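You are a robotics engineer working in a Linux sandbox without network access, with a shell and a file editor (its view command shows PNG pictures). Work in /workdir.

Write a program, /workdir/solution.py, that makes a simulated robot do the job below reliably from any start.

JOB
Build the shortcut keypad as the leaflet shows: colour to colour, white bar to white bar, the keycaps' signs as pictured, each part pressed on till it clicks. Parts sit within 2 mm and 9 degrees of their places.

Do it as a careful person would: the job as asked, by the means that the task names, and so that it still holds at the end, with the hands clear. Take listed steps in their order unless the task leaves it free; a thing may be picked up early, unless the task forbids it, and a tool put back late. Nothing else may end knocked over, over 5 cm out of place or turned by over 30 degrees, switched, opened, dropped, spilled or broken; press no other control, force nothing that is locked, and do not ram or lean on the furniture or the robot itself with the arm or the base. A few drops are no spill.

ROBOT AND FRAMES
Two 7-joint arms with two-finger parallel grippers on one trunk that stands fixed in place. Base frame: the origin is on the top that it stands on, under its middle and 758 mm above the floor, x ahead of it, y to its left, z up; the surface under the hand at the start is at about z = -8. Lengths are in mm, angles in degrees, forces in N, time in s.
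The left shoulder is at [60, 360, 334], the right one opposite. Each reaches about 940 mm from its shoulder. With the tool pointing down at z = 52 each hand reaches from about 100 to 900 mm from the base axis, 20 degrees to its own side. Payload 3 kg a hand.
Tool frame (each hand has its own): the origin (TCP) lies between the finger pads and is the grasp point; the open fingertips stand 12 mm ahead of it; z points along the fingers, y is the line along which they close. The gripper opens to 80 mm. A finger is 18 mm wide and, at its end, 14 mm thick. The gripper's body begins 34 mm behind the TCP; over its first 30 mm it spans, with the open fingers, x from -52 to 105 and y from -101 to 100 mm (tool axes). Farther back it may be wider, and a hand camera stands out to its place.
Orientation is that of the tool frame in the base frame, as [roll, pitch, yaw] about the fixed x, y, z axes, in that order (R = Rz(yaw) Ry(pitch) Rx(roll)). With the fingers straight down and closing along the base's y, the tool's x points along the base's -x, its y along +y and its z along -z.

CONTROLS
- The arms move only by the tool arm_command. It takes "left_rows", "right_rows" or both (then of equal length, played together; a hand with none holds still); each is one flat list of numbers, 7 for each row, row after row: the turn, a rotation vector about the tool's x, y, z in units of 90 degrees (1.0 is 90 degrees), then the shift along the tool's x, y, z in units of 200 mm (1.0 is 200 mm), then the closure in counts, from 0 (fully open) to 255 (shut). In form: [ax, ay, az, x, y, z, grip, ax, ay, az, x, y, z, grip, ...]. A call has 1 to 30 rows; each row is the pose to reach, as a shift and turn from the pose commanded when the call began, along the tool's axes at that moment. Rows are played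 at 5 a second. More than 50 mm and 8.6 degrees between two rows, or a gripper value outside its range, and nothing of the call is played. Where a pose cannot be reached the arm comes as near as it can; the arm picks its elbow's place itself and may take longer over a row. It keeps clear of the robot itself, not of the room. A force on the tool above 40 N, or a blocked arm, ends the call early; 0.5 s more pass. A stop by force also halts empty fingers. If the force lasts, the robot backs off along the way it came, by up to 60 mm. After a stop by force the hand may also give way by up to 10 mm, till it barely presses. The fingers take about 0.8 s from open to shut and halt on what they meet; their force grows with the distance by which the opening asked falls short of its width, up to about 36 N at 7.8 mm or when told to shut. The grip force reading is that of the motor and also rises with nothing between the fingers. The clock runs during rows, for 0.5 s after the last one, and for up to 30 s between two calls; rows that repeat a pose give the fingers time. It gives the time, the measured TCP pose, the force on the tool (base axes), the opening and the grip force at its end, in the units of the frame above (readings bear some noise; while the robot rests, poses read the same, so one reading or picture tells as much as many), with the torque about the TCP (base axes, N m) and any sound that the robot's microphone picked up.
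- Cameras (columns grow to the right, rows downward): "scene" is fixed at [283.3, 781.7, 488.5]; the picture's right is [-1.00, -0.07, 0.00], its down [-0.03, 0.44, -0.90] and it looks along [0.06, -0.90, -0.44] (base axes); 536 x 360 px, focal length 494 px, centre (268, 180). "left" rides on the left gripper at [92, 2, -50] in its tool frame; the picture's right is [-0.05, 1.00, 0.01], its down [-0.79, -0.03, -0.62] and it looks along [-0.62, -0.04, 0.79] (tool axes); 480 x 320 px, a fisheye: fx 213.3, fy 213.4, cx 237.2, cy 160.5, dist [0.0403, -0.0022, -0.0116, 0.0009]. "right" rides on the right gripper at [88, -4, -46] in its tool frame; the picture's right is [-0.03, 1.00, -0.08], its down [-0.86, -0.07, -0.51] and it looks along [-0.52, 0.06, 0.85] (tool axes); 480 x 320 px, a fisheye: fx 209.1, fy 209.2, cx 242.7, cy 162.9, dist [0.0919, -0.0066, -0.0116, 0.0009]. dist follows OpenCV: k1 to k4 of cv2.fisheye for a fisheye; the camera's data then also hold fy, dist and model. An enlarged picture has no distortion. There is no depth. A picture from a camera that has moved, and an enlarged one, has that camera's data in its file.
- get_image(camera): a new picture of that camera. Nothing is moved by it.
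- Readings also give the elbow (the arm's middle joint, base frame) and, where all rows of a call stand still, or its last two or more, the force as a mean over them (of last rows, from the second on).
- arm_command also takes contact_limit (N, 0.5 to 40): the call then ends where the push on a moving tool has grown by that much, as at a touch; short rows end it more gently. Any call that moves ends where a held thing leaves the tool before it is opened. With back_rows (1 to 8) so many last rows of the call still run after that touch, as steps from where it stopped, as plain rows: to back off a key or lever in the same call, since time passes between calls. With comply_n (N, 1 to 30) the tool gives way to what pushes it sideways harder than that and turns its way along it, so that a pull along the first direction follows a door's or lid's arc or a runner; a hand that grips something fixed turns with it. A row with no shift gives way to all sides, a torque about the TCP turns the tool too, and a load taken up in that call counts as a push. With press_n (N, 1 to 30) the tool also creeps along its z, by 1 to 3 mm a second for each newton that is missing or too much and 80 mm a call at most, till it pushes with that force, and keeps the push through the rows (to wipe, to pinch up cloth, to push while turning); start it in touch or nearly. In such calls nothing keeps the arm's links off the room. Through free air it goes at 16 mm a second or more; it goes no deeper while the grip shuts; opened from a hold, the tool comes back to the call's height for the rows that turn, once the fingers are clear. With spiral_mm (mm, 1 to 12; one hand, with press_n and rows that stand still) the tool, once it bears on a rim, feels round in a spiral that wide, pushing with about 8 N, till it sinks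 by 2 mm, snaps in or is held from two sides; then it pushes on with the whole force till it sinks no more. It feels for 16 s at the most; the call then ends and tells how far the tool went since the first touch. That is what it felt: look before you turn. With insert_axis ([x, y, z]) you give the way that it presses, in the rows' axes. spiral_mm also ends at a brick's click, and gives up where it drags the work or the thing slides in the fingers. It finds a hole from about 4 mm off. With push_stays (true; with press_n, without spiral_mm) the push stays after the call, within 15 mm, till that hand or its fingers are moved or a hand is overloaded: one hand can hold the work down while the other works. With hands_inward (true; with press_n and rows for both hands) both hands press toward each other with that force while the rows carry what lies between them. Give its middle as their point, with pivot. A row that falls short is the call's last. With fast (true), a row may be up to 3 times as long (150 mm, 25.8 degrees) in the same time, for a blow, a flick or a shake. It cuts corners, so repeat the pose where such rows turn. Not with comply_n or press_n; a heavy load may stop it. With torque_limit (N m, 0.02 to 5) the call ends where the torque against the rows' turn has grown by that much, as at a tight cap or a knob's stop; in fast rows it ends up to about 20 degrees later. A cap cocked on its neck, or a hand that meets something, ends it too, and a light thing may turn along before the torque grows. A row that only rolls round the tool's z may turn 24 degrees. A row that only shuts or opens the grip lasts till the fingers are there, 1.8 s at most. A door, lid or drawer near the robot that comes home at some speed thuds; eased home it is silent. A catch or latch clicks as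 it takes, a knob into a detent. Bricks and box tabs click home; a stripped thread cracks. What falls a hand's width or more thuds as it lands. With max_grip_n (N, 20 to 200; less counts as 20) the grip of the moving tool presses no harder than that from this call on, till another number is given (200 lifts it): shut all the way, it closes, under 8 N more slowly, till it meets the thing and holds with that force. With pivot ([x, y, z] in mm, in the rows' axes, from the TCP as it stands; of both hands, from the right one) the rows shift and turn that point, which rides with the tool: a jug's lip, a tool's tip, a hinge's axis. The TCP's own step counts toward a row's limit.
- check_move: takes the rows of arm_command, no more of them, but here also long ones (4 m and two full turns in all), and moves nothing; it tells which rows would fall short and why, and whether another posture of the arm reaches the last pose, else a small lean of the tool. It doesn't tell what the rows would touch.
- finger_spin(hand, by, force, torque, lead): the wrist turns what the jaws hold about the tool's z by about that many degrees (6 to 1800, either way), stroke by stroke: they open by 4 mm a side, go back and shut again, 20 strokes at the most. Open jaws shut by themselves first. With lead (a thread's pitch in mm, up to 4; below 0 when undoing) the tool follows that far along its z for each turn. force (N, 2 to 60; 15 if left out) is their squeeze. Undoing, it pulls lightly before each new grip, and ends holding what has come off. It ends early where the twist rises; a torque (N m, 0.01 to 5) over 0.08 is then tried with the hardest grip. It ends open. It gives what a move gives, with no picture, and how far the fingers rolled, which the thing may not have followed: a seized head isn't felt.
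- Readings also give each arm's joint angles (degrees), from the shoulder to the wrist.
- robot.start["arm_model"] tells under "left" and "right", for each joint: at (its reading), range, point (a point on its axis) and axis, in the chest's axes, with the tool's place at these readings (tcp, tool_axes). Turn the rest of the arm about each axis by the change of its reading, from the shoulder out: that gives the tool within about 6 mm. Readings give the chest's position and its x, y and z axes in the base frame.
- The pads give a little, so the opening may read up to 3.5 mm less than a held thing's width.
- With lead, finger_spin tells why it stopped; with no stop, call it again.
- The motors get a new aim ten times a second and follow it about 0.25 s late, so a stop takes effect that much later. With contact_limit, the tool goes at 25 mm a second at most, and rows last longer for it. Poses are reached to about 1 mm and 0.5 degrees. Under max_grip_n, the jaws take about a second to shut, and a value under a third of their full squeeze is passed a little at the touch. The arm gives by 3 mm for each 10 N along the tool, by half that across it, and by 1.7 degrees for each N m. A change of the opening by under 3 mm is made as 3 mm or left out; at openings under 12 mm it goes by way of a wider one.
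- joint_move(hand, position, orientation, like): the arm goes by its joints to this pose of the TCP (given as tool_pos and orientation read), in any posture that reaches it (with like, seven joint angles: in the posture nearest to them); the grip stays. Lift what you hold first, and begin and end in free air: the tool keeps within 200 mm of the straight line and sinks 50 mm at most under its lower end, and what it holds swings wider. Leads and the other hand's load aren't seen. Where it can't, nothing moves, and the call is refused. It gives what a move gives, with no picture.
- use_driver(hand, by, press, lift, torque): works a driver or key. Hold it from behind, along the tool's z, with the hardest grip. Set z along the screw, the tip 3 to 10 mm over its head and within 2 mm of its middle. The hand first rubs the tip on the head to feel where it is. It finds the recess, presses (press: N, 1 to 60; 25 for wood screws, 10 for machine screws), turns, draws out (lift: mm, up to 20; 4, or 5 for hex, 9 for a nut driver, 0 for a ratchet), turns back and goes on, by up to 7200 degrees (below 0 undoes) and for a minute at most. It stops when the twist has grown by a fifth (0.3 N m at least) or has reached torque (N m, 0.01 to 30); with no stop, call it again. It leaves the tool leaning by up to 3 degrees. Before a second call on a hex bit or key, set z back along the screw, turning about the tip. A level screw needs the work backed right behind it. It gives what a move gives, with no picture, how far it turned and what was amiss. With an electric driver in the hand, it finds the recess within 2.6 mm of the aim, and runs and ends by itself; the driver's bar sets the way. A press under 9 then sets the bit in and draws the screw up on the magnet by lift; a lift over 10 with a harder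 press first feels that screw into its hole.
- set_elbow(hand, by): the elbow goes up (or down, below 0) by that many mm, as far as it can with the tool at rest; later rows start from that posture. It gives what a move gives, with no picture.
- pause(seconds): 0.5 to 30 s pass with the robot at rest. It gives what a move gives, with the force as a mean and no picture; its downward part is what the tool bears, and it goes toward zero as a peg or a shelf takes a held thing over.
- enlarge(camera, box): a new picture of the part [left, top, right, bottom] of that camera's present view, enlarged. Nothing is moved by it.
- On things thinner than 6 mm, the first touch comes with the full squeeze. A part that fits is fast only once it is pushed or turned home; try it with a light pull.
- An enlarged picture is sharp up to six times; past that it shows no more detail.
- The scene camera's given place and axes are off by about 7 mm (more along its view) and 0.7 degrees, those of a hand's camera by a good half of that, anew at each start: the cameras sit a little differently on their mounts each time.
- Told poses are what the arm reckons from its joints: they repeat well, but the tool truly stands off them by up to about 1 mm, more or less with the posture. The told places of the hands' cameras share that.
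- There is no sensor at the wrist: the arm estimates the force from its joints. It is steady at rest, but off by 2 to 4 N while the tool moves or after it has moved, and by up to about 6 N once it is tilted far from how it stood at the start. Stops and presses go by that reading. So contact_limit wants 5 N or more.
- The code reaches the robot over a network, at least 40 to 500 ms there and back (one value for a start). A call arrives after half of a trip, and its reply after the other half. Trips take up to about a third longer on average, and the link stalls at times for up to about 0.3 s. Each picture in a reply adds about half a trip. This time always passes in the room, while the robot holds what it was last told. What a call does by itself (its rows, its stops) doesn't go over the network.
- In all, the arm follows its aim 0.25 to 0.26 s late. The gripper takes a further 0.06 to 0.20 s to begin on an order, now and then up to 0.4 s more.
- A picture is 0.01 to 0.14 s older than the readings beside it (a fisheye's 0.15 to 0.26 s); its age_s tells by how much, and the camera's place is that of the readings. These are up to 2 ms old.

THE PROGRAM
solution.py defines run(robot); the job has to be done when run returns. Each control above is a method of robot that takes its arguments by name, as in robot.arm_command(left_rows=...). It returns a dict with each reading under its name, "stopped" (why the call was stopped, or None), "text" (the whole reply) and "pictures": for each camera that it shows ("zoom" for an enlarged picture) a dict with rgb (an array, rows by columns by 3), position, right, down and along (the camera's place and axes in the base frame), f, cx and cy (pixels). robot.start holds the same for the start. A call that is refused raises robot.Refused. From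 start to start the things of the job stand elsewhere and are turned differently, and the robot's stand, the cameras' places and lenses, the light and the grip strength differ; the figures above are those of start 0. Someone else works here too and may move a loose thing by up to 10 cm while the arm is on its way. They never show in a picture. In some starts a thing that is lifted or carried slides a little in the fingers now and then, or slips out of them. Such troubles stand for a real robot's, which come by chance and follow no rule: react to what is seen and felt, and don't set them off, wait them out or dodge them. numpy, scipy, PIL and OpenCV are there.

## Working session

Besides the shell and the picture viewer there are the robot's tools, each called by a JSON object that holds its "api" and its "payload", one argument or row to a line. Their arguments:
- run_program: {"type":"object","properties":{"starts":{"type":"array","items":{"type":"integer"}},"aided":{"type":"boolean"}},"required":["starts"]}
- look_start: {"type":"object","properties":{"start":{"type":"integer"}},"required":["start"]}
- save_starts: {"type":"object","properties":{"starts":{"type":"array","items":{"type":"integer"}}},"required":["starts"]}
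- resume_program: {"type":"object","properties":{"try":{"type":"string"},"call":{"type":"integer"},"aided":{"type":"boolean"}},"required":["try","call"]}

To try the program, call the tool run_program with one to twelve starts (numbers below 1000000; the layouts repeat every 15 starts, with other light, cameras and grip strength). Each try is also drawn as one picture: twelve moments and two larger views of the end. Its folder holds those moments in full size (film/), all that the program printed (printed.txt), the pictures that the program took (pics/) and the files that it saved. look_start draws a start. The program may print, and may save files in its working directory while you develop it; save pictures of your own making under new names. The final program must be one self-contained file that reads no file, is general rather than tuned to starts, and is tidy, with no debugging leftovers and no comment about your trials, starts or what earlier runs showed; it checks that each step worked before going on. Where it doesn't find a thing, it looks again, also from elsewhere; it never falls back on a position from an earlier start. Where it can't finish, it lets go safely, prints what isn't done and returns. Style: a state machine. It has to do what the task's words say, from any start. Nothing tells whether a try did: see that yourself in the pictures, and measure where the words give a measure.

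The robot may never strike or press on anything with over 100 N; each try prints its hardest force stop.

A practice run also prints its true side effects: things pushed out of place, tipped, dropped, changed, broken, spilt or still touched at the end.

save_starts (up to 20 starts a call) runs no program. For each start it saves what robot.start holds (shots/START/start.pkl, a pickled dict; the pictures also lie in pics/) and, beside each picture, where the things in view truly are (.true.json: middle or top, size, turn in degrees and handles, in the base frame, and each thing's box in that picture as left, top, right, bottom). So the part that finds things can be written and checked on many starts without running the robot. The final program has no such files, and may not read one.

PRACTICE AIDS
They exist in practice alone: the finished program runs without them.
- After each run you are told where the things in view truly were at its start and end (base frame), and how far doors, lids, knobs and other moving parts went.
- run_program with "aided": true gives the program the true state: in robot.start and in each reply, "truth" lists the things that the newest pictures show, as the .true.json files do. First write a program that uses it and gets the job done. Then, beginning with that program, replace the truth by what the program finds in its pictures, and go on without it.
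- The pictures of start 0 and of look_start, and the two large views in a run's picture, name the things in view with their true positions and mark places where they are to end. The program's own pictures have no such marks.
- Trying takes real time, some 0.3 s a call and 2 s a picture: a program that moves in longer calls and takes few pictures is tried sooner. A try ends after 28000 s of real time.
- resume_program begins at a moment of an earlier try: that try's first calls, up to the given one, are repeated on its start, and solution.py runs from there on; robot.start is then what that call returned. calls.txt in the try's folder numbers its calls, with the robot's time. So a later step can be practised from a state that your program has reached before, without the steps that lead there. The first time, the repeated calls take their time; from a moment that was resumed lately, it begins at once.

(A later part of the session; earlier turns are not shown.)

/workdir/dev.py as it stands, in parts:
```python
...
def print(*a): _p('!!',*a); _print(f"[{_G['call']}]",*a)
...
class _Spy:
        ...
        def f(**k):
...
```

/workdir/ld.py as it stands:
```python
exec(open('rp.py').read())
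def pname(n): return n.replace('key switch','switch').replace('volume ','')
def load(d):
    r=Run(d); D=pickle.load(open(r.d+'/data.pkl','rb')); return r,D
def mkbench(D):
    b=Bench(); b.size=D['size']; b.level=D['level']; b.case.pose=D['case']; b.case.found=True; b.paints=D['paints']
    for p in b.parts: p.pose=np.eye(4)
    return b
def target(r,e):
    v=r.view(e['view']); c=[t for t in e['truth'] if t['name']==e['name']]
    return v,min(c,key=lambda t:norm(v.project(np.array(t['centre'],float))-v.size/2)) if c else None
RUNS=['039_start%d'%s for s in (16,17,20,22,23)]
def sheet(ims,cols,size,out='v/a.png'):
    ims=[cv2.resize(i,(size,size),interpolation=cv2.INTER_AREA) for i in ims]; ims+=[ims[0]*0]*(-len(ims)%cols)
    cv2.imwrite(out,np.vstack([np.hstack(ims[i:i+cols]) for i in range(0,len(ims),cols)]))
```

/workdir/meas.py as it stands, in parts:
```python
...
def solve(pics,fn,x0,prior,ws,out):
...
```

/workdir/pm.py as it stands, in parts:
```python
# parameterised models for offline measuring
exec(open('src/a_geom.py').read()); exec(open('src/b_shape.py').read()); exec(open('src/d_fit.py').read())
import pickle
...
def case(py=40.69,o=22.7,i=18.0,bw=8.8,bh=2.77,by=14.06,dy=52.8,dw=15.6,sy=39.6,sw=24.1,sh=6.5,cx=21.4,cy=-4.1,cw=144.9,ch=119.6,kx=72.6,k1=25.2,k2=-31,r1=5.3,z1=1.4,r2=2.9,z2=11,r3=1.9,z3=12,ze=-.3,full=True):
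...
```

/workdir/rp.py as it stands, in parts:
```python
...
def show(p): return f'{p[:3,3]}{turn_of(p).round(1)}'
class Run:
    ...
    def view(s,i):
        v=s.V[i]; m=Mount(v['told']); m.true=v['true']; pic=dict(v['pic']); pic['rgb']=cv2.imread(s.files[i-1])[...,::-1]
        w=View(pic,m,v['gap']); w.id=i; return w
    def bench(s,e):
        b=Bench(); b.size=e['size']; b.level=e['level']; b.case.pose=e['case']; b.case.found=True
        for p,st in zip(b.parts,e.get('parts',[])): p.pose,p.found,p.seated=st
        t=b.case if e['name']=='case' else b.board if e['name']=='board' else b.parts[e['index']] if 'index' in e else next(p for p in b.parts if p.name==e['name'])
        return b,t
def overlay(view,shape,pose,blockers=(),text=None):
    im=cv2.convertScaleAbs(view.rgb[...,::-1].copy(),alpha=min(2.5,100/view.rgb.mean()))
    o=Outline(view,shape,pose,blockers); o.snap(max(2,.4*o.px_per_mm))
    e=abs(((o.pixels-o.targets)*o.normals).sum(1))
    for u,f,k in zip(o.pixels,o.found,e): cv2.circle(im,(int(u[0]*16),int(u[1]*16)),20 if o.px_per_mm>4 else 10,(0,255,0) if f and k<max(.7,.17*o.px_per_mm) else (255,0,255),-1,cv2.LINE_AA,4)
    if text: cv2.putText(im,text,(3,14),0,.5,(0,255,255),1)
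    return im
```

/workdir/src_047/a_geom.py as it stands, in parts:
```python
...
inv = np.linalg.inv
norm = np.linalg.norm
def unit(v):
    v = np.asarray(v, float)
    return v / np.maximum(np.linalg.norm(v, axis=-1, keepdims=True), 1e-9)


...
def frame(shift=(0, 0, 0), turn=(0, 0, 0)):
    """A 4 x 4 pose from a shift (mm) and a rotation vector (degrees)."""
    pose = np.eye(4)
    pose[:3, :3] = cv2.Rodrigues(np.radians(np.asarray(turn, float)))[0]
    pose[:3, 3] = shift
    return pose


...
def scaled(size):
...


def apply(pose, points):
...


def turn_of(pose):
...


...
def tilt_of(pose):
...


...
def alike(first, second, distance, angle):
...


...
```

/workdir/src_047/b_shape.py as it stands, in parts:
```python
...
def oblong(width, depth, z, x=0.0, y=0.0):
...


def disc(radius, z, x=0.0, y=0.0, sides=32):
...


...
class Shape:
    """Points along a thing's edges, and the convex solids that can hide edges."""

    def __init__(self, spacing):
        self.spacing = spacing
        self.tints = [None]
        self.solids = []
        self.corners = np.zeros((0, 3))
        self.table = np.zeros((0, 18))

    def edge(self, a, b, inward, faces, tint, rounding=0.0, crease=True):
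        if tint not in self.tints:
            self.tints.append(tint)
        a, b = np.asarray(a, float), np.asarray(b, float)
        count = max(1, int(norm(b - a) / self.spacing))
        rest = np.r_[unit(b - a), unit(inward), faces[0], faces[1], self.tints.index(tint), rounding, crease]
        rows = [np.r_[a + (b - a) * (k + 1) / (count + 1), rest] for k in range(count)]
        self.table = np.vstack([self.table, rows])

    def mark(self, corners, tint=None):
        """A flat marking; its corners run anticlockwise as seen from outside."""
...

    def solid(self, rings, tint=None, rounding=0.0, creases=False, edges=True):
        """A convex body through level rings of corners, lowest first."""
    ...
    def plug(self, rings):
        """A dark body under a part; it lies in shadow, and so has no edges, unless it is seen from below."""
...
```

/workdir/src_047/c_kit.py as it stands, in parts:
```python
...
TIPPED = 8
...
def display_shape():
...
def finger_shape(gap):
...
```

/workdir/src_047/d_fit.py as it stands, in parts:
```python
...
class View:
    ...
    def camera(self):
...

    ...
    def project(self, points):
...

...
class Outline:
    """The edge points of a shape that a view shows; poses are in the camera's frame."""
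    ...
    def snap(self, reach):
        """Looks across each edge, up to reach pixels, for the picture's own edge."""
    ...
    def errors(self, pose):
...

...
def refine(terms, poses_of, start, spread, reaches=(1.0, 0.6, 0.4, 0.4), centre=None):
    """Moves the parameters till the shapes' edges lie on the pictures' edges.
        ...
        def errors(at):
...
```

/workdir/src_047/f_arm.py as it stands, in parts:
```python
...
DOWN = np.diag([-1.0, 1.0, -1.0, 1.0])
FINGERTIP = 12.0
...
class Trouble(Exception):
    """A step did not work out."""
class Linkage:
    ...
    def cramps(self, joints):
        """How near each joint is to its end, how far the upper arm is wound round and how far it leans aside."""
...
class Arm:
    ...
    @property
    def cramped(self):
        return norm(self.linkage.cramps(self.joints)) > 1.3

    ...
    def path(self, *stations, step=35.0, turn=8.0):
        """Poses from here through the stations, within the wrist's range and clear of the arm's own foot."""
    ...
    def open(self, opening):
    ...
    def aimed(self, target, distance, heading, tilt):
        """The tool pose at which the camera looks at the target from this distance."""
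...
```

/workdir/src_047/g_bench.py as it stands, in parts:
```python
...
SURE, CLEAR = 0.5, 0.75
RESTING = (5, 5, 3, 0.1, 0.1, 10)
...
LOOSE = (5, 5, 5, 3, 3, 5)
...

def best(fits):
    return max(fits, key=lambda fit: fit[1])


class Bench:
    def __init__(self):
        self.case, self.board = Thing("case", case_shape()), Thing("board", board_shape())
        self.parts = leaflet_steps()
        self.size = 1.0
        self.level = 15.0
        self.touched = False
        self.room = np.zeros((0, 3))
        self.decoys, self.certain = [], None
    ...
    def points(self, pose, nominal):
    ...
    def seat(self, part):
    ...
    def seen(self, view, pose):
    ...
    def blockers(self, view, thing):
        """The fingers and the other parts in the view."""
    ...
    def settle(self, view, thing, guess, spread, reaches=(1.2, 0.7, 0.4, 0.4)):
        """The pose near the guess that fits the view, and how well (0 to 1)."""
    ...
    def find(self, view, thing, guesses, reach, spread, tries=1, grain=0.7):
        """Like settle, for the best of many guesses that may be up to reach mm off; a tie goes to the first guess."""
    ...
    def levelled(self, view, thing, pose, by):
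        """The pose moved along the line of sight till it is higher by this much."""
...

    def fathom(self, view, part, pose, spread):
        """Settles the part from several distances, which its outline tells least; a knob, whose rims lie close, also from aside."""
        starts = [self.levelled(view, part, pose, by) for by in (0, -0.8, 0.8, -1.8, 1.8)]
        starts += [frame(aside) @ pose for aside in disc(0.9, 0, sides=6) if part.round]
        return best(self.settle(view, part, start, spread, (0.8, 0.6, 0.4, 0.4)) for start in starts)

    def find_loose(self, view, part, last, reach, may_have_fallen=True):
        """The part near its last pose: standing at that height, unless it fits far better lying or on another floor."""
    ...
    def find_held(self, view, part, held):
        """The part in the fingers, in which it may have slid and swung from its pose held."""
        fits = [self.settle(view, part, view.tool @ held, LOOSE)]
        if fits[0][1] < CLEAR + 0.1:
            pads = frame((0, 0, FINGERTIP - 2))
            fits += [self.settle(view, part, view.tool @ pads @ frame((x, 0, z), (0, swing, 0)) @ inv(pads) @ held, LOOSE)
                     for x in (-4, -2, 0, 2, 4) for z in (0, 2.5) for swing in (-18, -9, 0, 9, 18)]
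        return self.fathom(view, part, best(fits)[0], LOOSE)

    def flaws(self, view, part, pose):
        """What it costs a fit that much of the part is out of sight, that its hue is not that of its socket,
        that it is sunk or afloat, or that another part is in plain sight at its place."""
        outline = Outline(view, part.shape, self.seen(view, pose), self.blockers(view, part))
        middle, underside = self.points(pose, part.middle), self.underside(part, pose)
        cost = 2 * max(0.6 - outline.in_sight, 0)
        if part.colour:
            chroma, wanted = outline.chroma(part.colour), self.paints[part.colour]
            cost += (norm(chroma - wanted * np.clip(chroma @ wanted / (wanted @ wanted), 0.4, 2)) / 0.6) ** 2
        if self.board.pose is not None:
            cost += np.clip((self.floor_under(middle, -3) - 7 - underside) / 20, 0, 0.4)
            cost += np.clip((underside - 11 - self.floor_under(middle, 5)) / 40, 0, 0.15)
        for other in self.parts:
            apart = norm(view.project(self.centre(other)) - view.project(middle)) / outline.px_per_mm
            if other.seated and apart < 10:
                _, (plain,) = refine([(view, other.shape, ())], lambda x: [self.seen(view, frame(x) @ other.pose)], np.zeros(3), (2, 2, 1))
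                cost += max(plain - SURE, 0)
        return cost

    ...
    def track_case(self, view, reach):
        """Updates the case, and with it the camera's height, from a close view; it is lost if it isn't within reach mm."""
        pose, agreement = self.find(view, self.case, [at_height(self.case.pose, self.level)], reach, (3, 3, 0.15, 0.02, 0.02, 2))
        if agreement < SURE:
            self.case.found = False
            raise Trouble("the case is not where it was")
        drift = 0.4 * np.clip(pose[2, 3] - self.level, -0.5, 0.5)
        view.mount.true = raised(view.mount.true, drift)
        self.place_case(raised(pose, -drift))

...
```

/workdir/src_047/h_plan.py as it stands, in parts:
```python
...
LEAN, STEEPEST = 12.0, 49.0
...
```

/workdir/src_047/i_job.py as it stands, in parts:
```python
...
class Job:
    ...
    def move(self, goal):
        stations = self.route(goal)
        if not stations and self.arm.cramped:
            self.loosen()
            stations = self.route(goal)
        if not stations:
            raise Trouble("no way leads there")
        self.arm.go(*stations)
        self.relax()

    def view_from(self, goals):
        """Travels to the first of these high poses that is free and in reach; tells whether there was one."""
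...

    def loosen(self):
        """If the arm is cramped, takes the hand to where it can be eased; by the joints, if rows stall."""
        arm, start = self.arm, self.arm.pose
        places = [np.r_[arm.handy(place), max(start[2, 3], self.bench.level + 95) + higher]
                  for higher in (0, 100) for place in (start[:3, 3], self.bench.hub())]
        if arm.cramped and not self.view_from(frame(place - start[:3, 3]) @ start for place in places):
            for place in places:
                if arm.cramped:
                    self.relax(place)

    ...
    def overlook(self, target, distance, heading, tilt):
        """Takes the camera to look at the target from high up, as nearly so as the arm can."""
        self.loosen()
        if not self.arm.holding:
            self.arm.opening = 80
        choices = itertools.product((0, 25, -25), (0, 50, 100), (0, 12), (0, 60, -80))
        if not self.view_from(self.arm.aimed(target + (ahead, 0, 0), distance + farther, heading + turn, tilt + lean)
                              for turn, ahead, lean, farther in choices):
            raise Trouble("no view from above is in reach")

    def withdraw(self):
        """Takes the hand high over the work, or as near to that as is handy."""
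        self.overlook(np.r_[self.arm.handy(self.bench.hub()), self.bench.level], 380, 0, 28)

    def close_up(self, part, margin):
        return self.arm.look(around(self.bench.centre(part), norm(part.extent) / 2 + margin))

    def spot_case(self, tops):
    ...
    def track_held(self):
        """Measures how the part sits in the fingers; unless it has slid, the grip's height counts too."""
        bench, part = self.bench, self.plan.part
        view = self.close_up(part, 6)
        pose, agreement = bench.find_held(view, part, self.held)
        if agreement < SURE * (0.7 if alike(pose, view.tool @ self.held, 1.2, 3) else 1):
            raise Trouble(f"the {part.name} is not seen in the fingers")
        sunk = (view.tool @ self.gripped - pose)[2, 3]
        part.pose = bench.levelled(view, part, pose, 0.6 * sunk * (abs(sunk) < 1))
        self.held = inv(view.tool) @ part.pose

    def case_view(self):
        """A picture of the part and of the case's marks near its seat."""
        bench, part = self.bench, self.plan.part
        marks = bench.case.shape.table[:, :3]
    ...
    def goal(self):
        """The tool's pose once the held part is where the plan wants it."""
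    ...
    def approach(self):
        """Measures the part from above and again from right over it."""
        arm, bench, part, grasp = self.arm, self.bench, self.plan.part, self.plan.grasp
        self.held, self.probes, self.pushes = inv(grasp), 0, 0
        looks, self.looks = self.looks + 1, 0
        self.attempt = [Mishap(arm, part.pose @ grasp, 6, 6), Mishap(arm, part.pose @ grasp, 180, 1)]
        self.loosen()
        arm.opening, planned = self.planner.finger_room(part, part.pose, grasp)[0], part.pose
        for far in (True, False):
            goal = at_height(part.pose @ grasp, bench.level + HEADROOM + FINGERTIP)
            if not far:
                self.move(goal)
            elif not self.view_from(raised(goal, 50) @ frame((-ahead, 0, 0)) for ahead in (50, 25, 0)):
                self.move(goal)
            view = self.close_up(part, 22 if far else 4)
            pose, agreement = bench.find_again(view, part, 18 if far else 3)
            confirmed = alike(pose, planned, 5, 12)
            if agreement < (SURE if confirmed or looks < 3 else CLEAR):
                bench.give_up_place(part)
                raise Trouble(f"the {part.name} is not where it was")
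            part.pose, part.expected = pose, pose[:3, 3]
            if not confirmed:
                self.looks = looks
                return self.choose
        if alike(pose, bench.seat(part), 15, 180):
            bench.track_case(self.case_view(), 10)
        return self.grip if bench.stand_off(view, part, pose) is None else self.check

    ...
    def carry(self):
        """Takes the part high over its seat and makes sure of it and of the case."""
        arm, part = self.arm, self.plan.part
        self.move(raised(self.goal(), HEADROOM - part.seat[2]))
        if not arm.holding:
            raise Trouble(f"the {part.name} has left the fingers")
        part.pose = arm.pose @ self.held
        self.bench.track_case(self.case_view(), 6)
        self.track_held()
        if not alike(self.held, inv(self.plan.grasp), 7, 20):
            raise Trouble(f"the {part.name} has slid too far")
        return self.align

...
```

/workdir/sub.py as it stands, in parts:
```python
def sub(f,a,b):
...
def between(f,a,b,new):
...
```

```bash
cd /workdir && cat > e.py <<'E'
from sub import *
g="src/g_bench.py"; j="src/i_job.py"; f="src/f_arm.py"
sub(g, '''def best(fits):
    return max(fits, key=lambda fit: fit[1])
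''', '''def best(fits, near=None):
    """The fit that agrees most; each degree that it is turned from the pose near counts against it."""
    return max(fits, key=lambda fit: fit[1] - (0 if near is None else 0.008 * norm(turn_of(inv(near) @ fit[0]))))
''')
sub(g, "return best(self.settle(view, part, start, spread, (0.8, 0.6, 0.4, 0.4)) for start in starts)",
       "return best((self.settle(view, part, start, spread, (0.8, 0.6, 0.4, 0.4)) for start in starts), pose)")
sub(g, "        fits = [self.settle(view, part, view.tool @ held, LOOSE)]\n        if fits[0][1] < CLEAR + 0.1:",
       "        fits = [self.settle(view, part, view.tool @ held, LOOSE), self.settle(view, part, view.tool @ held, LOOSE, (0.5, 0.4, 0.4))]\n        if best(fits)[1] < CLEAR + 0.1:")
sub(g, "return self.fathom(view, part, best(fits)[0], LOOSE)", "return self.fathom(view, part, best(fits, view.tool @ held)[0], LOOSE)")
sub(g, "        if agreement < SURE:\n            self.case.found = False", "        if agreement < SURE * (0.7 if alike(pose, self.case.pose, 1.2, 1) else 1):\n            self.case.found = False")
sub(f, '''    def cramped(self):
        return norm(self.linkage.cramps(self.joints)) > 1.3''', '''    def cramp(self):
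        return norm(self.linkage.cramps(self.joints))''')
sub(j, '''        if not stations and self.arm.cramped:
            self.loosen()
''', '''        if not stations:
            self.loosen(0.6)
''')
sub(j, '''    def loosen(self):
        """If the arm is cramped, takes''', '''    def loosen(self, bearable=1.3):
        """If the arm is more cramped than that, takes''')
sub(j, "if arm.cramped and not self.view_from", "if arm.cramp > bearable and not self.view_from")
sub(j, "                if arm.cramped:", "                if arm.cramp > bearable:")
between(j, "        self.loosen()\n        if not self.arm.holding:", "    def withdraw", '''        choices = itertools.product((0, 25, -25), (0, 50, 100), (0, 12), (0, 60, -80))
        goals = [self.arm.aimed(target + (ahead, 0, 0), distance + farther, heading + turn, tilt + lean)
                 for turn, ahead, lean, farther in choices]
        for bearable in (1.3, 0):
            self.loosen(bearable)
            if not self.arm.holding:
                self.arm.opening = 80
            if self.view_from(goals):
                return
        raise Trouble("no view from above is in reach")

''')
sub(j, "confirmed = alike(pose, planned, 5, 12)", "confirmed = alike(pose, planned, 5, 12) and (tilt_of(pose) > TIPPED) == part.tipped")
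sub(j, '''        self.track_held()
        if not alike(self.held, inv(self.plan.grasp), 7, 20):
            raise Trouble(f"the {part.name} has slid too far")
''', '''        self.track_held()
''')
sub(j, '''        self.held = inv(view.tool) @ part.pose

''', '''        self.held = inv(view.tool) @ part.pose
        if not alike(self.held, inv(self.plan.grasp), 7, 20) or tilt_of(self.goal() @ DOWN) > 2 * LEAN:
            raise Trouble(f"the {part.name} has slid too far")

''')
E
python e.py && cat > t44.py <<'E'
exec(open('ld.py').read())
import os
from multiprocessing import Pool
cv2.setNumThreads(1)
def work(d):
    r=Run(d[5:]); out=[]; n=0
    for e in r.log:
        if e['index']>=0 and e['state'] in('carry','align') and (e['q']<0.86 or not alike(e['pose'],e['guess'],1.5,3)):
            b,t=r.bench(e); v=r.view(e['view']); p,q=b.find_held(v,t,inv(v.tool)@e['guess']); n+=1
            if not alike(p,e['pose'],0.7,1.5): out.append(f"{d[5:]} v{e['view']} {e['name']} old q{e['q']:.2f} {show(inv(e['guess'])@e['pose'])} new q{q:.2f} {show(inv(e['guess'])@p)}")
    return out,n
R=Pool(2).map(work,[d for d in sorted(glob.glob('runs/'+sys.argv[1]+'_start*')) if os.path.exists(d+'/fits.pkl')])
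print(sum(n for _,n in R)); print('\n'.join(x for o,_ in R for x in o))
E
time python t44.py '04[57]' | sed 's/  */ /g'
```

```text
38
045_start107 v103 red keycap old q0.84 [ 0.25 -0.59 -0.38][-1. -0.9 -0.7] new q0.83 [ 0.24 -0.32 -0.37][ 0.2 -0.9 0.5]
045_start110 v88 blue switch old q0.70 [ 3.41 -0.8 -0.41][ 0.4 -15. 0.1] new q0.68 [-0.52 -0.04 -0.64][-0.5 0.1 0.9]
047_start108 v76 orange switch old q0.64 [-4.26 -0.82 0.94][-0. 21. 0.3] new q0.62 [0.71 0.47 0.09][2.5 0. 4.2]
047_start116 v28 display old q0.79 [ 0.32 0.91 -0.26][ 4.5 -2.1 -1.3] new q0.78 [ 0.07 0.46 -0.21][ 1.5 -0.7 -0.6]
047_start118 v34 display old q0.82 [-0.29 3.5 -2.02][17.8 1.3 -2.6] new q0.75 [0.63 2.88 1.01][-0.4 -0. 0.7]
047_start118 v41 display old q0.85 [-1.05 2.52 0.81][-0.3 0.7 -9. ] new q0.87 [0. 0.72 0.1 ][-0. -0.1 0.2]
real	0m23.139s
user	0m39.231s
sys	0m0.298s
```

```bash
cd /workdir && cat > t45.py <<'E'
exec(open('ld.py').read())
ims=[]
for a in sys.argv[1:]:
    d,i=a.split(':'); r=Run(d); e=next(e for e in r.log if e['view']==int(i) and e['index']>=0)
    b,t=r.bench(e); v=r.view(e['view']); p,q=b.find_held(v,t,inv(v.tool)@e['guess'])
    for n,x in(('guess',e['guess']),('old',e['pose']),('new',p)): ims.append(overlay(v,t.shape,b.seen(v,x),b.blockers(v,t),n))
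sheet(ims,3,400)
E
python t45.py 045_start110:88 047_start108:76 047_start118:34
```

```text
(no output)
```

View /workdir/v/a.png

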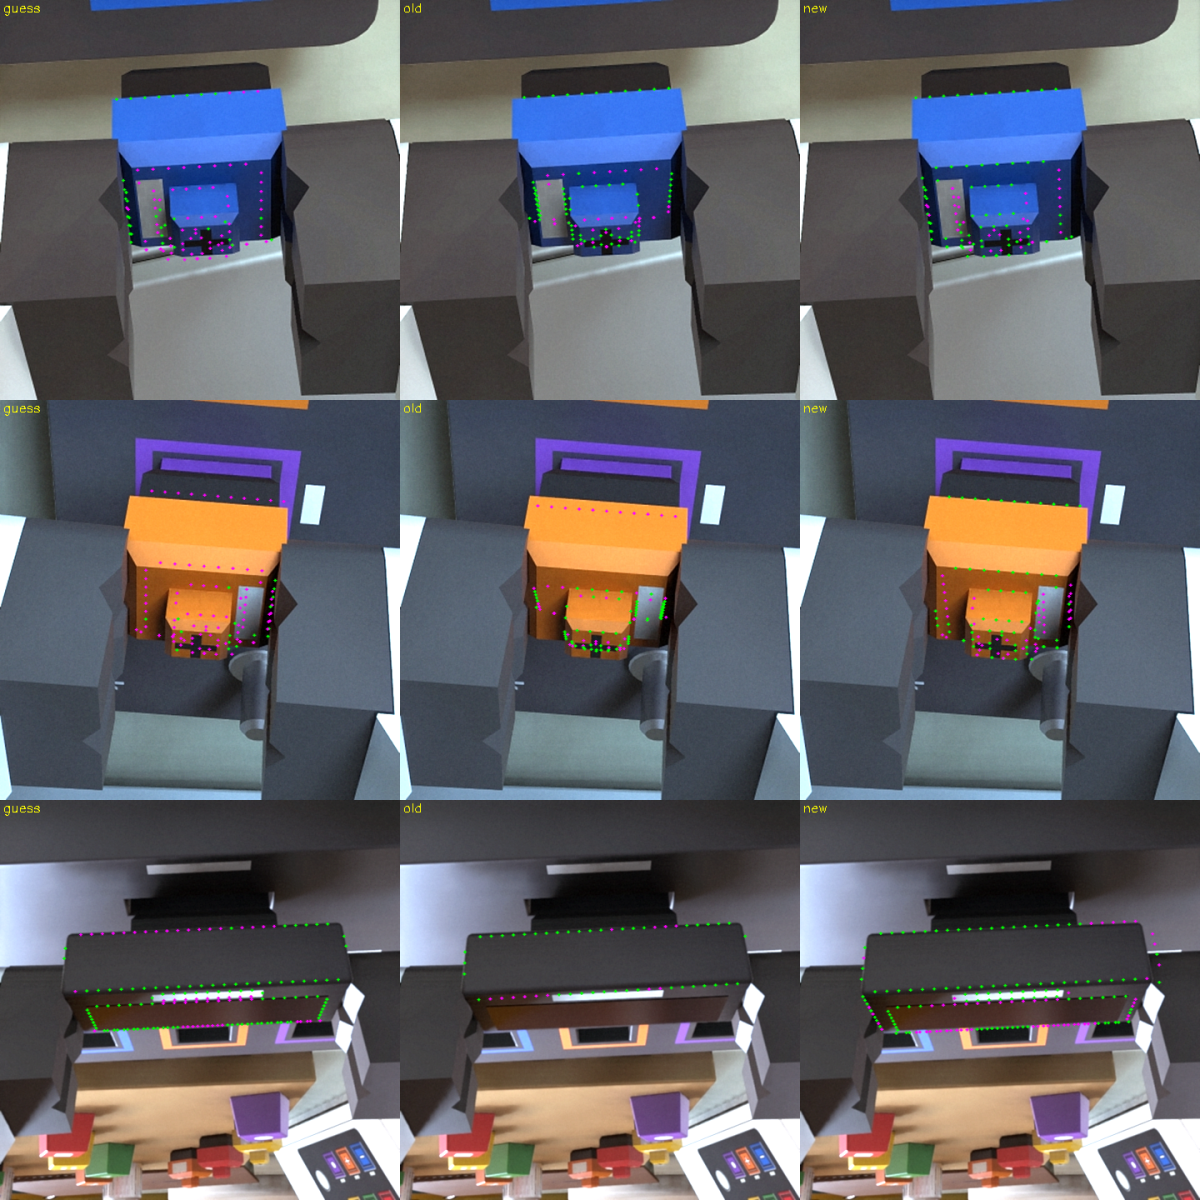

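```bash
cd /workdir && cat > t46.py <<'E'
exec(open('ld.py').read())
import os
from multiprocessing import Pool
cv2.setNumThreads(1)
def pen(near,p,part,a=0.008,b=0.015):
    return a*norm(turn_of(inv(near)@p))+b*norm(apply(p,part.middle)-apply(near,part.middle))
def swings(view,held):
    pads = frame((0, 0, FINGERTIP - 2))
    return [view.tool @ pads @ frame((x, 0, z), (0, swing, 0)) @ inv(pads) @ held for x in (-4, -2, 0, 2, 4) for z in (0, 2.5) for swing in (-18, -9, 0, 9, 18)]
def new(self,view,part,held):
    g=view.tool@held
    pick=lambda fits:max(fits,key=lambda f:f[1]-pen(g,f[0],part))
    fits=[self.settle(view,part,g,LOOSE),self.find(view,part,[g],2.5,LOOSE,grain=0.3)]
    if pick(fits)[1]<CLEAR+0.1:
        s=inv(view.tool)@pick(fits)[0]; h=frame((0,(s-held)[1,3],0))@held
        fits+=[self.settle(view,part,x,LOOSE) for x in swings(view,h)]
    pose=pick(fits)[0]
    starts = [self.levelled(view, part, pose, by) for by in (0, -0.8, 0.8, -1.8, 1.8)]
    starts += [frame(aside) @ pose for aside in disc(0.9, 0, sides=6) if part.round]
    return pick([self.settle(view, part, start, LOOSE, (0.8, 0.6, 0.4, 0.4)) for start in starts])
def work(d):
    r=Run(d[5:]); out=[]
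    for e in r.log:
        if e['index']>=0 and e['state'] in('carry','align') and not('118' in d and e['view']>35):
            b,t=r.bench(e); v=r.view(e['view']); p,q=new(b,v,t,inv(v.tool)@e['guess'])
            out.append((d[5:],e['view'],e['name'],e['q'],q,inv(e['guess'])@e['pose'],inv(e['guess'])@p))
    return out
R=[x for o in Pool(2).map(work,[d for d in sorted(glob.glob('runs/'+sys.argv[1]+'_start*')) if os.path.exists(d+'/fits.pkl')]) for x in o]
for k in('display','switch','keycap','knob'):
    Q=np.array([(x[3],x[4]) for x in R if k in x[2]]); print(k,len(Q),Q.mean(0),(Q<0.8).sum(0))
for x in R:
    if not alike(x[5],x[6],0.7,2) or x[4]<0.72 or not alike(x[6],np.eye(4),2,5): print(*x[:3],f'old q{x[3]:.2f}',show(x[5]),f'new q{x[4]:.2f}',show(x[6]))
E
time python t46.py '04[2357]' | sed 's/  */ /g'
```

```text
display 67 [0.9 0.9] [8 9]
switch 389 [0.95 0.96] [5 0]
keycap 327 [0.95 0.95] [3 3]
knob 119 [0.94 0.95] [0 0]
042_start104 47 green switch old q0.94 [-1.89 -0.08 1.48][-0.2 4.3 -0.3] new q0.94 [-1.81 -0.08 1.44][-0.2 4.2 -0.3]
042_start104 97 blue switch old q0.74 [-0.98 0.25 -0.27][ 1.7 -0.1 -3.3] new q1.00 [-0.62 -0.87 -0.08][-0.3 -0.2 -0. ]
043_start26 115 orange switch old q0.77 [0.05 0.22 0.23][1.8 0.1 2.3] new q0.98 [-0. -0.83 0.25][0.1 0.2 0.3]
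043_start28 145 orange keycap old q0.76 [0.53 0.84 1.81][ 2.9 -3.5 1.5] new q0.76 [0.53 0.81 1.8 ][ 2.7 -3.5 1.4]
043_start28 169 knob old q0.93 [0.89 0.63 0.61][ 3.4 -5.4 -0.1] new q0.93 [0.88 0.62 0.61][ 3.4 -5.3 -0.1]
043_start29 30 display old q0.91 [ 0.04 -0.85 0.68][-0.9 -0.6 -0.7] new q0.97 [ 0.06 -0.29 0.25][-0.1 -0.3 -0.4]
043_start29 252 orange switch old q0.72 [ 4.77 0.45 -4.62][ 0.1 19.3 -0.6] new q0.94 [0.19 1.27 0.71][ 0.3 -0.1 -0.2]
043_start29 371 knob old q0.95 [ 0.21 0.49 -2.85][ 0.1 -0.3 0. ] new q0.95 [ 0.21 0.5 -2.84][ 0.1 -0.4 -0. ]
045_start107 147 knob old q0.93 [0.8 1.09 0.76][ 6.1 -4.2 -0.1] new q0.93 [0.79 1.08 0.75][ 6.1 -4.2 -0.1]
045_start110 88 blue switch old q0.70 [ 3.41 -0.8 -0.41][ 0.4 -15. 0.1] new q0.98 [-0.18 -0.94 -0.46][-0.1 -0.2 0.5]
045_start110 90 blue switch old q0.98 [-3.77 -0.19 0.86][-0.6 14.9 0.5] new q0.98 [-3.72 -0.19 0.88][-0.6 14.9 0.5]
045_start114 39 display old q0.68 [-0.18 -0.42 -0.47][ 0.6 0.2 -0.1] new q0.68 [-0.18 -0.42 -0.47][ 0.6 0.2 -0.1]
045_start114 41 display old q0.65 [-0.21 -0.08 -0.13][ 0.4 0.3 -0.3] new q0.65 [-0.21 -0.08 -0.13][ 0.4 0.3 -0.3]
047_start105 148 knob old q0.80 [ 0.44 -1.22 0.4 ][-4.4 3.1 -0. ] new q0.93 [ 1.14 -0.21 0.82][-0.3 -0.1 0. ]
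047_start105 150 knob old q0.95 [0.86 1.28 0.83][ 3.9 -3.1 -0. ] new q0.95 [0.85 1.27 0.83][ 3.9 -3.1 -0. ]
047_start108 76 orange switch old q0.64 [-4.26 -0.82 0.94][-0. 21. 0.3] new q0.99 [ 0.36 -0.87 0.3 ][-0.3 0.1 -0.1]
047_start116 28 display old q0.79 [ 0.32 0.91 -0.26][ 4.5 -2.1 -1.3] new q0.78 [ 0.07 0.46 -0.21][ 1.5 -0.7 -0.6]
047_start118 30 display old q0.79 [-0.05 2.05 0.73][ 0.1 0.8 -2.5] new q0.80 [-0.15 2.2 0.77][ 0.2 0.6 -1.6]
047_start118 34 display old q0.82 [-0.29 3.5 -2.02][17.8 1.3 -2.6] new q0.75 [0.63 2.88 1.01][-0.4 -0. 0.7]
047_start119 145 knob old q0.98 [0.24 1.77 1.07][ 0.1 -0. -0. ] new q0.98 [0.24 1.76 1.06][ 0.1 -0. 0. ]
real	3m43.916s
user	7m19.260s
sys	0m1.198s
```

```bash
cd /workdir && cat > t47.py <<'E'
exec(open('ld.py').read())
ims=[]
for a in sys.argv[1:]:
    d,i=a.split(':'); r=Run(d); e=next(e for e in r.log if e['view']==int(i) and e['index']>=0)
    b,t=r.bench(e); v=r.view(e['view']); p,q=b.settle(v,t,e['guess'],(.1,.1,.1,.3,.3,.3),(0.5,0.4,0.4))
    im=overlay(v,t.shape,b.seen(v,p),b.blockers(v,t)); u=v.project(b.points(p,t.shape.corners)); c=(u.min(0)+u.max(0))/2; h=int(np.ptp(u,axis=0).max()/2+15)
    im=cv2.getRectSubPix(im,(2*h,2*h),tuple(map(float,c))); ims.append(cv2.putText(im,f'{a} {q:.2f}',(3,14),0,.5,(0,255,255),1))
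ims=[cv2.resize(i,(640,640),interpolation=cv2.INTER_CUBIC) for i in ims]
sheet(ims,2,640)
E
python t47.py 047_start118:30 047_start118:34 045_start114:39 047_start116:28
```

```text
(no output)
```

View /workdir/v/a.png

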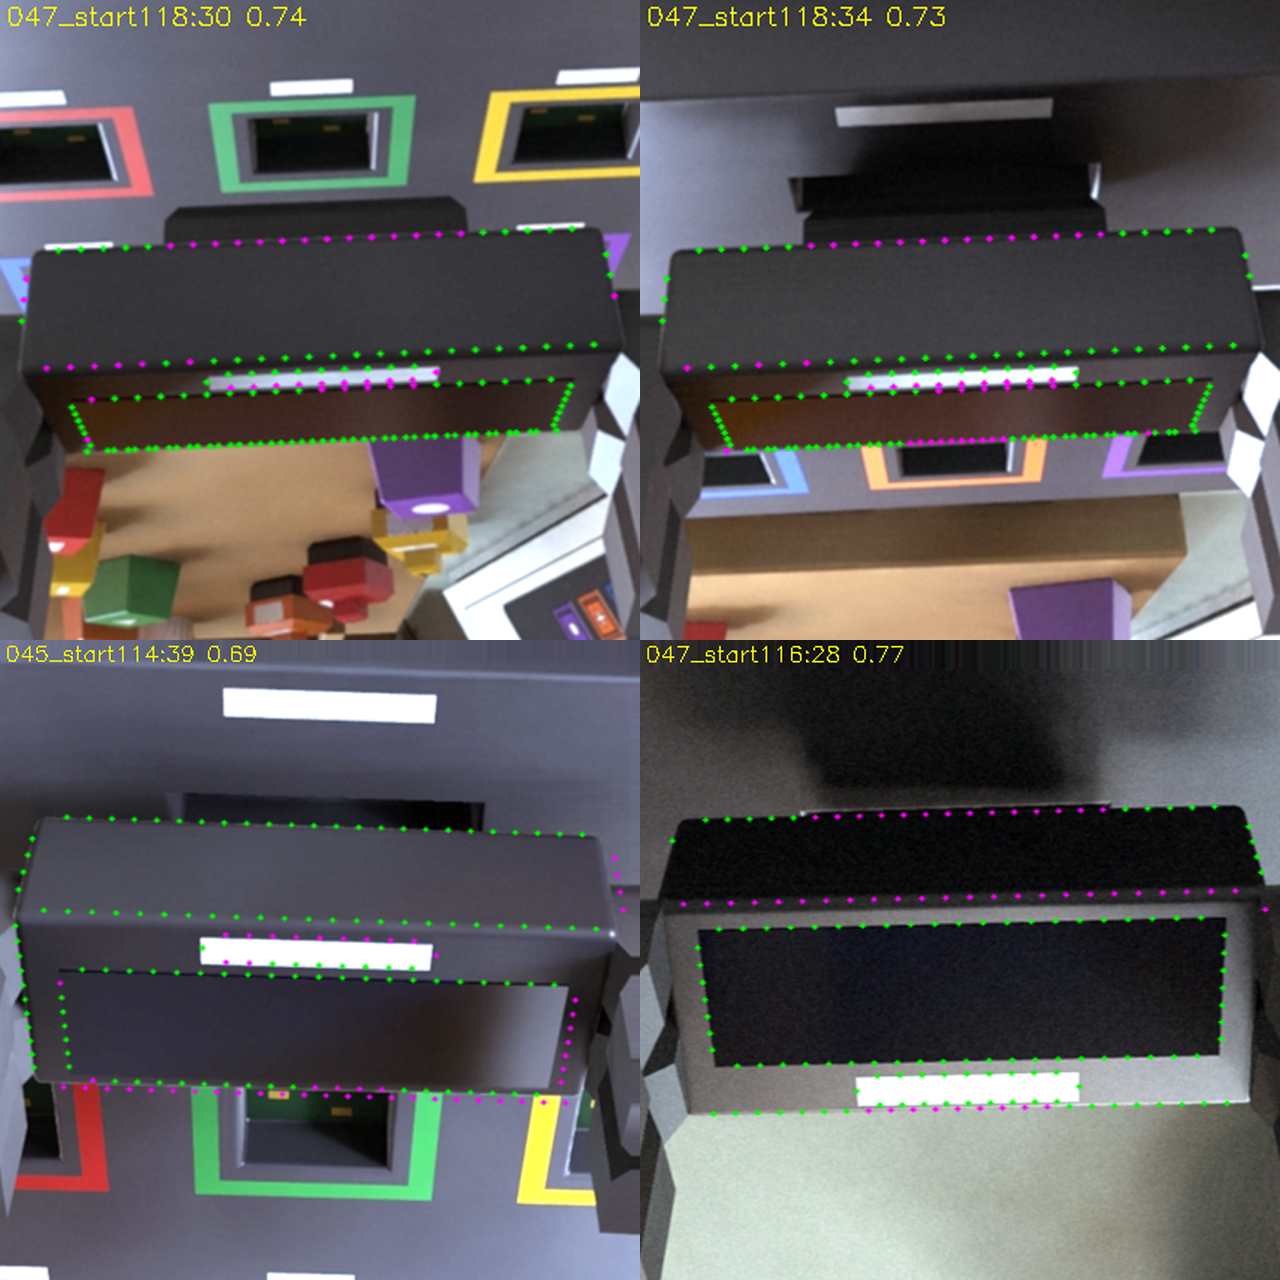

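```bash
cd /workdir && cat > e.py <<'E'
from sub import *
g="src/g_bench.py"
sub("src/b_shape.py","count = max(1, int(norm(b - a) / self.spacing))","count = max(1, int(norm((b - a) / self.spacing)))")
between(g,"def best(fits, near=None):","class Bench",'''def best(fits, near=None):
    """The fit that agrees most; each degree and millimetre that it lies from the pose near counts against it."""
    def merit(fit):
        step = np.eye(4) if near is None else inv(near) @ fit[0]
        return fit[1] - 0.008 * norm(turn_of(step)) - 0.015 * norm(step[:3, 3])

    return max(fits, key=merit)


''')
sub(g,"def fathom(self, view, part, pose, spread):","def fathom(self, view, part, pose, spread, near=None):")
sub(g,"for start in starts), pose)","for start in starts), near)")
between(g,"        fits = [self.settle(view, part, view.tool @ held, LOOSE), self","    def flaws",'''        last = view.tool @ held
        fits = [self.settle(view, part, last, LOOSE), self.find(view, part, [last], 2.5, LOOSE, grain=0.3)]
        if best(fits, last)[1] < CLEAR + 0.1:
            pads = frame((0, 0, FINGERTIP - 2))
            fits += [self.settle(view, part, view.tool @ pads @ frame((x, 0, z), (0, swing, 0)) @ inv(pads) @ held, LOOSE)
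                     for x in (-4, -2, 0, 2, 4) for z in (0, 2.5) for swing in (-18, -9, 0, 9, 18)]
        return self.fathom(view, part, best(fits, last)[0], LOOSE, last)

''')
E
python e.py && cat > t48.py <<'E'
exec(open('ld.py').read())
import os
cv2.setNumThreads(1)
names='w d z0 z1 r bw bd bz by sw sd sz sy'.split()
P=np.array([39.47,18.33,6.77,13.93,.5,15.52,2.77,14.8,6.98,34.92,12.21,14.8,-1.73])
def mk(P):
    w,d,z0,z1,r,bw,bd,bz,by,sw,sd,sz,sy=P
    s=Shape(np.array([2.83,1.07,1.07])); s.solid([oblong(w,d,z) for z in(z0,z1)],None,r,True)
    s.plug([oblong(21.0, 3.6, 0), oblong(23.0, 5.6, 1.2), oblong(23.0, 5.6, 6.3)])
    s.mark(oblong(bw,bd,bz,0,by),("white","dark")); s.mark(oblong(sw,sd,sz,0,sy)); return s
V=[]
for d in sorted(glob.glob('runs/04[0-7]_start*')):
    if not os.path.exists(d+'/fits.pkl'): continue
    r=Run(d[5:]); seen={}
    for e in r.log:
        if e['name']=='display' and e['state'] in('carry','align','approach','check') and e['q']>0.6 and tilt_of(e['pose'])<8 and not('118' in d and e['view']>33):
            if e['view'] not in seen or seen[e['view']]['q']<e['q']: seen[e['view']]=e
    for e in list(seen.values())[:5]:
        v=r.view(e['view']); V.append([v,inv(v.camera)@(e['guess'] if e['state'] in('carry',) and e['q']<.85 else e['pose'])@scaled(e['size']),[(finger_shape(v.gap),inv(v.mount.true))]])
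print(len(V))
free=[1,3,4,5,6,7,8,9,10,11,12]
for it in range(5):
    S=mk(P); Ss=[mk(P+1e-4*np.eye(len(P))[k]) for k in free]; H=np.eye(len(free))/0.3**2; g=np.zeros(len(free)); Q=[]
    for x in V:
        v,p,bl=x; y,(q,)=refine([(v,S,bl)],lambda y:[p@frame(y[:3],y[3:])],np.zeros(6),(1,1,1,.5,.5,1),(.6,.4)); p=x[1]=p@frame(y[:3],y[3:]); Q.append(q)
        o=Outline(v,S,p,bl); o.snap(max(2,.4*o.px_per_mm)); e=o.errors(p); os_=[Outline(v,s,p,bl) for s in Ss]
        if any(len(k.points)!=len(o.points) for k in os_): continue
        Js=np.array([((k.pixels-o.pixels)*o.normals).sum(1)[o.found]/1e-4 for k in os_]).T
        Jp=np.array([(o.errors(p@frame(s[:3],s[3:]))-e)/1e-3 for s in 1e-3*np.eye(6)]).T
        n=max(.7,.12*o.px_per_mm); w=1/(1+(e/(1.5*n))**2)/n**2
        A=Jp.T*w@Jp+np.diag([1,1,1,4,4,1.]); B=Js.T*w@Jp; K=B@inv(A)
        H+=Js.T*w@Js-K@B.T; g+=Js.T@(w*e)-K@(Jp.T@(w*e))
    P[free]-=np.linalg.solve(H,g); print(np.mean(Q).round(3),np.percentile(Q,[5,25]),dict(zip(names,P.round(2).tolist())))
E
time python t48.py
```

```text
193
0.913 [0.76 0.89] {'w': 39.47, 'd': 18.32, 'z0': 6.77, 'z1': 13.94, 'r': 0.49, 'bw': 15.54, 'bd': 2.79, 'bz': 14.92, 'by': 7.01, 'sw': 34.84, 'sd': 12.16, 'sz': 14.87, 'sy': -1.69}
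0.931 [0.82 0.91] {'w': 39.47, 'd': 18.33, 'z0': 6.77, 'z1': 13.96, 'r': 0.48, 'bw': 15.52, 'bd': 2.79, 'bz': 14.96, 'by': 7.02, 'sw': 34.8, 'sd': 12.14, 'sz': 14.91, 'sy': -1.67}
0.933 [0.82 0.91] {'w': 39.47, 'd': 18.34, 'z0': 6.77, 'z1': 13.97, 'r': 0.46, 'bw': 15.51, 'bd': 2.8, 'bz': 14.98, 'by': 7.02, 'sw': 34.78, 'sd': 12.13, 'sz': 14.92, 'sy': -1.66}
0.934 [0.82 0.91] {'w': 39.47, 'd': 18.35, 'z0': 6.77, 'z1': 13.99, 'r': 0.45, 'bw': 15.51, 'bd': 2.8, 'bz': 14.99, 'by': 7.02, 'sw': 34.76, 'sd': 12.12, 'sz': 14.93, 'sy': -1.66}
0.939 [0.83 0.92] {'w': 39.47, 'd': 18.37, 'z0': 6.77, 'z1': 14.0, 'r': 0.44, 'bw': 15.5, 'bd': 2.79, 'bz': 15.0, 'by': 7.02, 'sw': 34.74, 'sd': 12.11, 'sz': 14.94, 'sy': -1.65}
real	0m16.665s
user	0m16.133s
sys	0m0.467s
```

```bash
cd /workdir && cat > e.py <<'E'
from sub import *
between("src/c_kit.py","def display_shape():","def finger_shape",'''def display_shape():
    shape = Shape((2.83, 1.07, 1.07))
    shape.solid([oblong(39.47, 18.37, z) for z in (6.77, 14.0)], None, 0.44, True)
    shape.plug([oblong(21.0, 3.6, 0), oblong(23.0, 5.6, 1.2), oblong(23.0, 5.6, 6.3)])
    shape.mark(oblong(15.5, 2.79, 15.0, 0, 7.02), ("white", "dark"))
    shape.mark(oblong(34.74, 12.11, 14.94, 0, -1.65))
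    return shape


''')
E
python e.py && cat > t49.py <<'E'
exec(open('ld.py').read())
import os
from multiprocessing import Pool
cv2.setNumThreads(1)
def work(d):
    r=Run(d[5:]); out=[]; held=None; done=set()
    for e in r.log:
        if e['name']!='display' or ('118' in d and e['view']>35) or e['view'] in done or e['state']=='survey': continue
        done.add(e['view']); b,t=r.bench(e); v=r.view(e['view'])
        if e['state'] in('carry','align'):
            if e['state']=='carry': held=inv(v.tool)@e['guess']
            p,q=b.find_held(v,t,held); g=v.tool@held
        elif e['state']=='check': g=b.seat(t); p,q=b.fathom(v,t,b.settle(v,t,g,RESTING)[0],RESTING)
        elif tilt_of(e['pose'])<5 and e['q']>.6: g=e['pose']; p,q=b.fathom(v,t,b.settle(v,t,g,RESTING)[0],RESTING)
        else: continue
        m=(0,0,12); s=unit(apply(g,m)-v.camera[:3,3]); dd=apply(p,m)-apply(g,m); up=unit(np.array([0,0,1])-s*s[2])
        out.append((d[5:],e['view'],e['state'],e['q'],q,dd@s,dd@up,norm(turn_of(inv(g)@p)),(apply(e['pose'],m)-apply(g,m))@s,(apply(e['pose'],m)-apply(g,m))@up))
    return out
R=[x for o in Pool(2).map(work,[d for d in sorted(glob.glob('runs/04[0-7]_start*')) if os.path.exists(d+'/fits.pkl')]) for x in o]
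for st in('approach','carry','align','check'):
    A=np.array([x[3:] for x in R if x[2]==st]); print(st,len(A),'oldq q along up angle oldalong oldup: med',np.median(A,0),'sd',A.std(0))
for x in R:
    if x[2] in('carry','align') and (abs(x[5])>1.3 or x[7]>1.8 or x[4]<.8): print(*x[:3],np.array(x[3:]))
E
time python t49.py
```

```text
approach 106 oldq q along up angle oldalong oldup: med [ 0.93  0.95 -0.34 -0.08  0.11  0.    0.  ] sd [0.06 0.05 0.38 0.07 0.08 0.   0.  ]
carry 34 oldq q along up angle oldalong oldup: med [ 0.94  0.96  0.12 -0.11  0.71  0.06  0.02] sd [0.05 0.05 0.63 0.47 0.55 0.88 0.47]
align 47 oldq q along up angle oldalong oldup: med [ 0.89  0.94 -0.3  -0.07  0.73 -0.13 -0.  ] sd [0.08 0.05 0.57 0.43 0.46 1.02 0.55]
check 36 oldq q along up angle oldalong oldup: med [ 0.92  0.94 -1.   -0.06  0.21 -0.57  0.04] sd [0.07 0.07 0.66 0.21 0.2  0.59 0.09]
040_start16 27 carry [ 0.95  0.94  1.71 -2.12  0.46  1.77 -2.08]
040_start16 29 align [ 0.92  0.94  1.44 -1.98  0.34  1.63 -1.96]
042_start104 27 carry [ 0.94  1.    0.82 -1.3   3.27  0.63 -1.21]
042_start104 29 align [ 0.89  0.98  0.31 -1.33  3.06  0.53 -1.22]
043_start28 30 carry [ 0.87  0.83 -1.76  0.14  0.61 -1.59  0.24]
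043_start28 32 align [ 0.84  0.95 -1.48  0.12  1.23 -1.31  0.19]
045_start106 30 align [ 0.89  0.94 -1.73 -0.41  0.48 -1.36 -0.38]
real	1m16.727s
user	2m26.376s
sys	0m0.550s
```

```bash
cd /workdir && cat > e.py <<'E'
from sub import *
c="src/c_kit.py"
sub(c,"oblong(39.47, 18.37, z) for z in (6.77, 14.0)","oblong(39.63, 18.44, z) for z in (6.68, 13.93)")
sub(c,"oblong(15.5, 2.79, 15.0, 0, 7.02)","oblong(15.56, 2.8, 14.93, 0, 7.05)")
sub(c,"oblong(34.74, 12.11, 14.94, 0, -1.65)","oblong(34.88, 12.16, 14.87, 0, -1.66)")
sub("src/b_shape.py",'"""Points along a thing\'s edges, and the convex solids that can hide edges."""','"""Points along a thing\'s edges, spacing mm apart (in x, y and z), and the convex solids that can hide edges."""')
E
python e.py && cat > t50.py <<'E'
exec(open('ld.py').read())
import os
from multiprocessing import Pool
cv2.setNumThreads(1)
def work(d):
    r=Run(d[5:]); o=[]; n=[]
    for e in r.log:
        if e['name']=='board': break
        if e['name']=='display' and e['state']=='survey':
            b,t=r.bench(e); v=r.view(e['view']); p,q=b.find_loose(v,t,e['guess'],t.extent[0]/2+2,False); o.append((e['q'],e['pose'])); n.append((q,p))
    O,N=(max(x,key=lambda f:f[0]) for x in(o,n))
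    f=lambda x,B:max([q for q,p in x if not alike(p,B[1],5,20)],default=0)
    return f"{d[5:]} old {O[0]:.2f}/{f(o,O):.2f} new {N[0]:.2f}/{f(n,N):.2f} {alike(O[1],N[1],3,3)}"
print('\n'.join(Pool(2).map(work,[d for d in sorted(glob.glob('runs/04[357]_start*')) if os.path.exists(d+'/fits.pkl')])))
E
time python t50.py; grep -n "shape" src/e_spot.py
```

```text
043_start19 old 0.89/0.38 new 0.88/0.39 True
043_start21 old 0.92/0.34 new 0.89/0.29 True
043_start25 old 0.85/0.45 new 0.79/0.52 True
043_start26 old 0.67/0.28 new 0.72/0.32 True
043_start28 old 0.89/0.36 new 0.86/0.46 True
043_start29 old 0.89/0.39 new 0.89/0.46 True
045_start105 old 0.93/0.23 new 0.90/0.28 True
045_start106 old 0.89/0.24 new 0.86/0.25 True
045_start107 old 0.83/0.31 new 0.84/0.33 False
045_start108 old 0.93/0.26 new 0.87/0.27 True
045_start109 old 0.90/0.27 new 0.87/0.27 True
045_start110 old 0.90/0.50 new 0.75/0.44 True
045_start111 old 0.76/0.25 new 0.81/0.26 True
045_start112 old 0.92/0.27 new 0.81/0.35 True
045_start113 old 0.87/0.24 new 0.86/0.30 True
045_start114 old 0.76/0.24 new 0.70/0.24 False
047_start105 old 0.92/0.24 new 0.90/0.27 True
047_start108 old 0.92/0.26 new 0.84/0.29 True
047_start113 old 0.88/0.24 new 0.87/0.26 True
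047_start114 old 0.79/0.24 new 0.72/0.25 True
047_start115 old 0.86/0.29 new 0.83/0.33 True
047_start116 old 0.80/0.34 new 0.82/0.29 True
047_start117 old 0.90/0.25 new 0.89/0.23 True
047_start118 old 0.79/0.44 new 0.76/0.39 True
047_start119 old 0.86/0.25 new 0.85/0.30 True
047_start120 old 0.85/0.24 new 0.88/0.33 True
28:        return cv2.warpAffine(image, warp, image.shape[1::-1], flags=cv2.INTER_NEAREST, borderMode=cv2.BORDER_REPLICATE)
86:        mask = np.ones(grey.shape, np.uint8)
87:        corners = view.pixels(apply(inv(view.mount.true), finger_shape(view.gap).corners))
101:                    seen = cv2.warpPerspective(np.where(other_mask, other_grey, 3), warp, grey.shape[::-1], borderValue=3)
real	0m52.590s
user	1m36.647s
sys	0m0.348s
```

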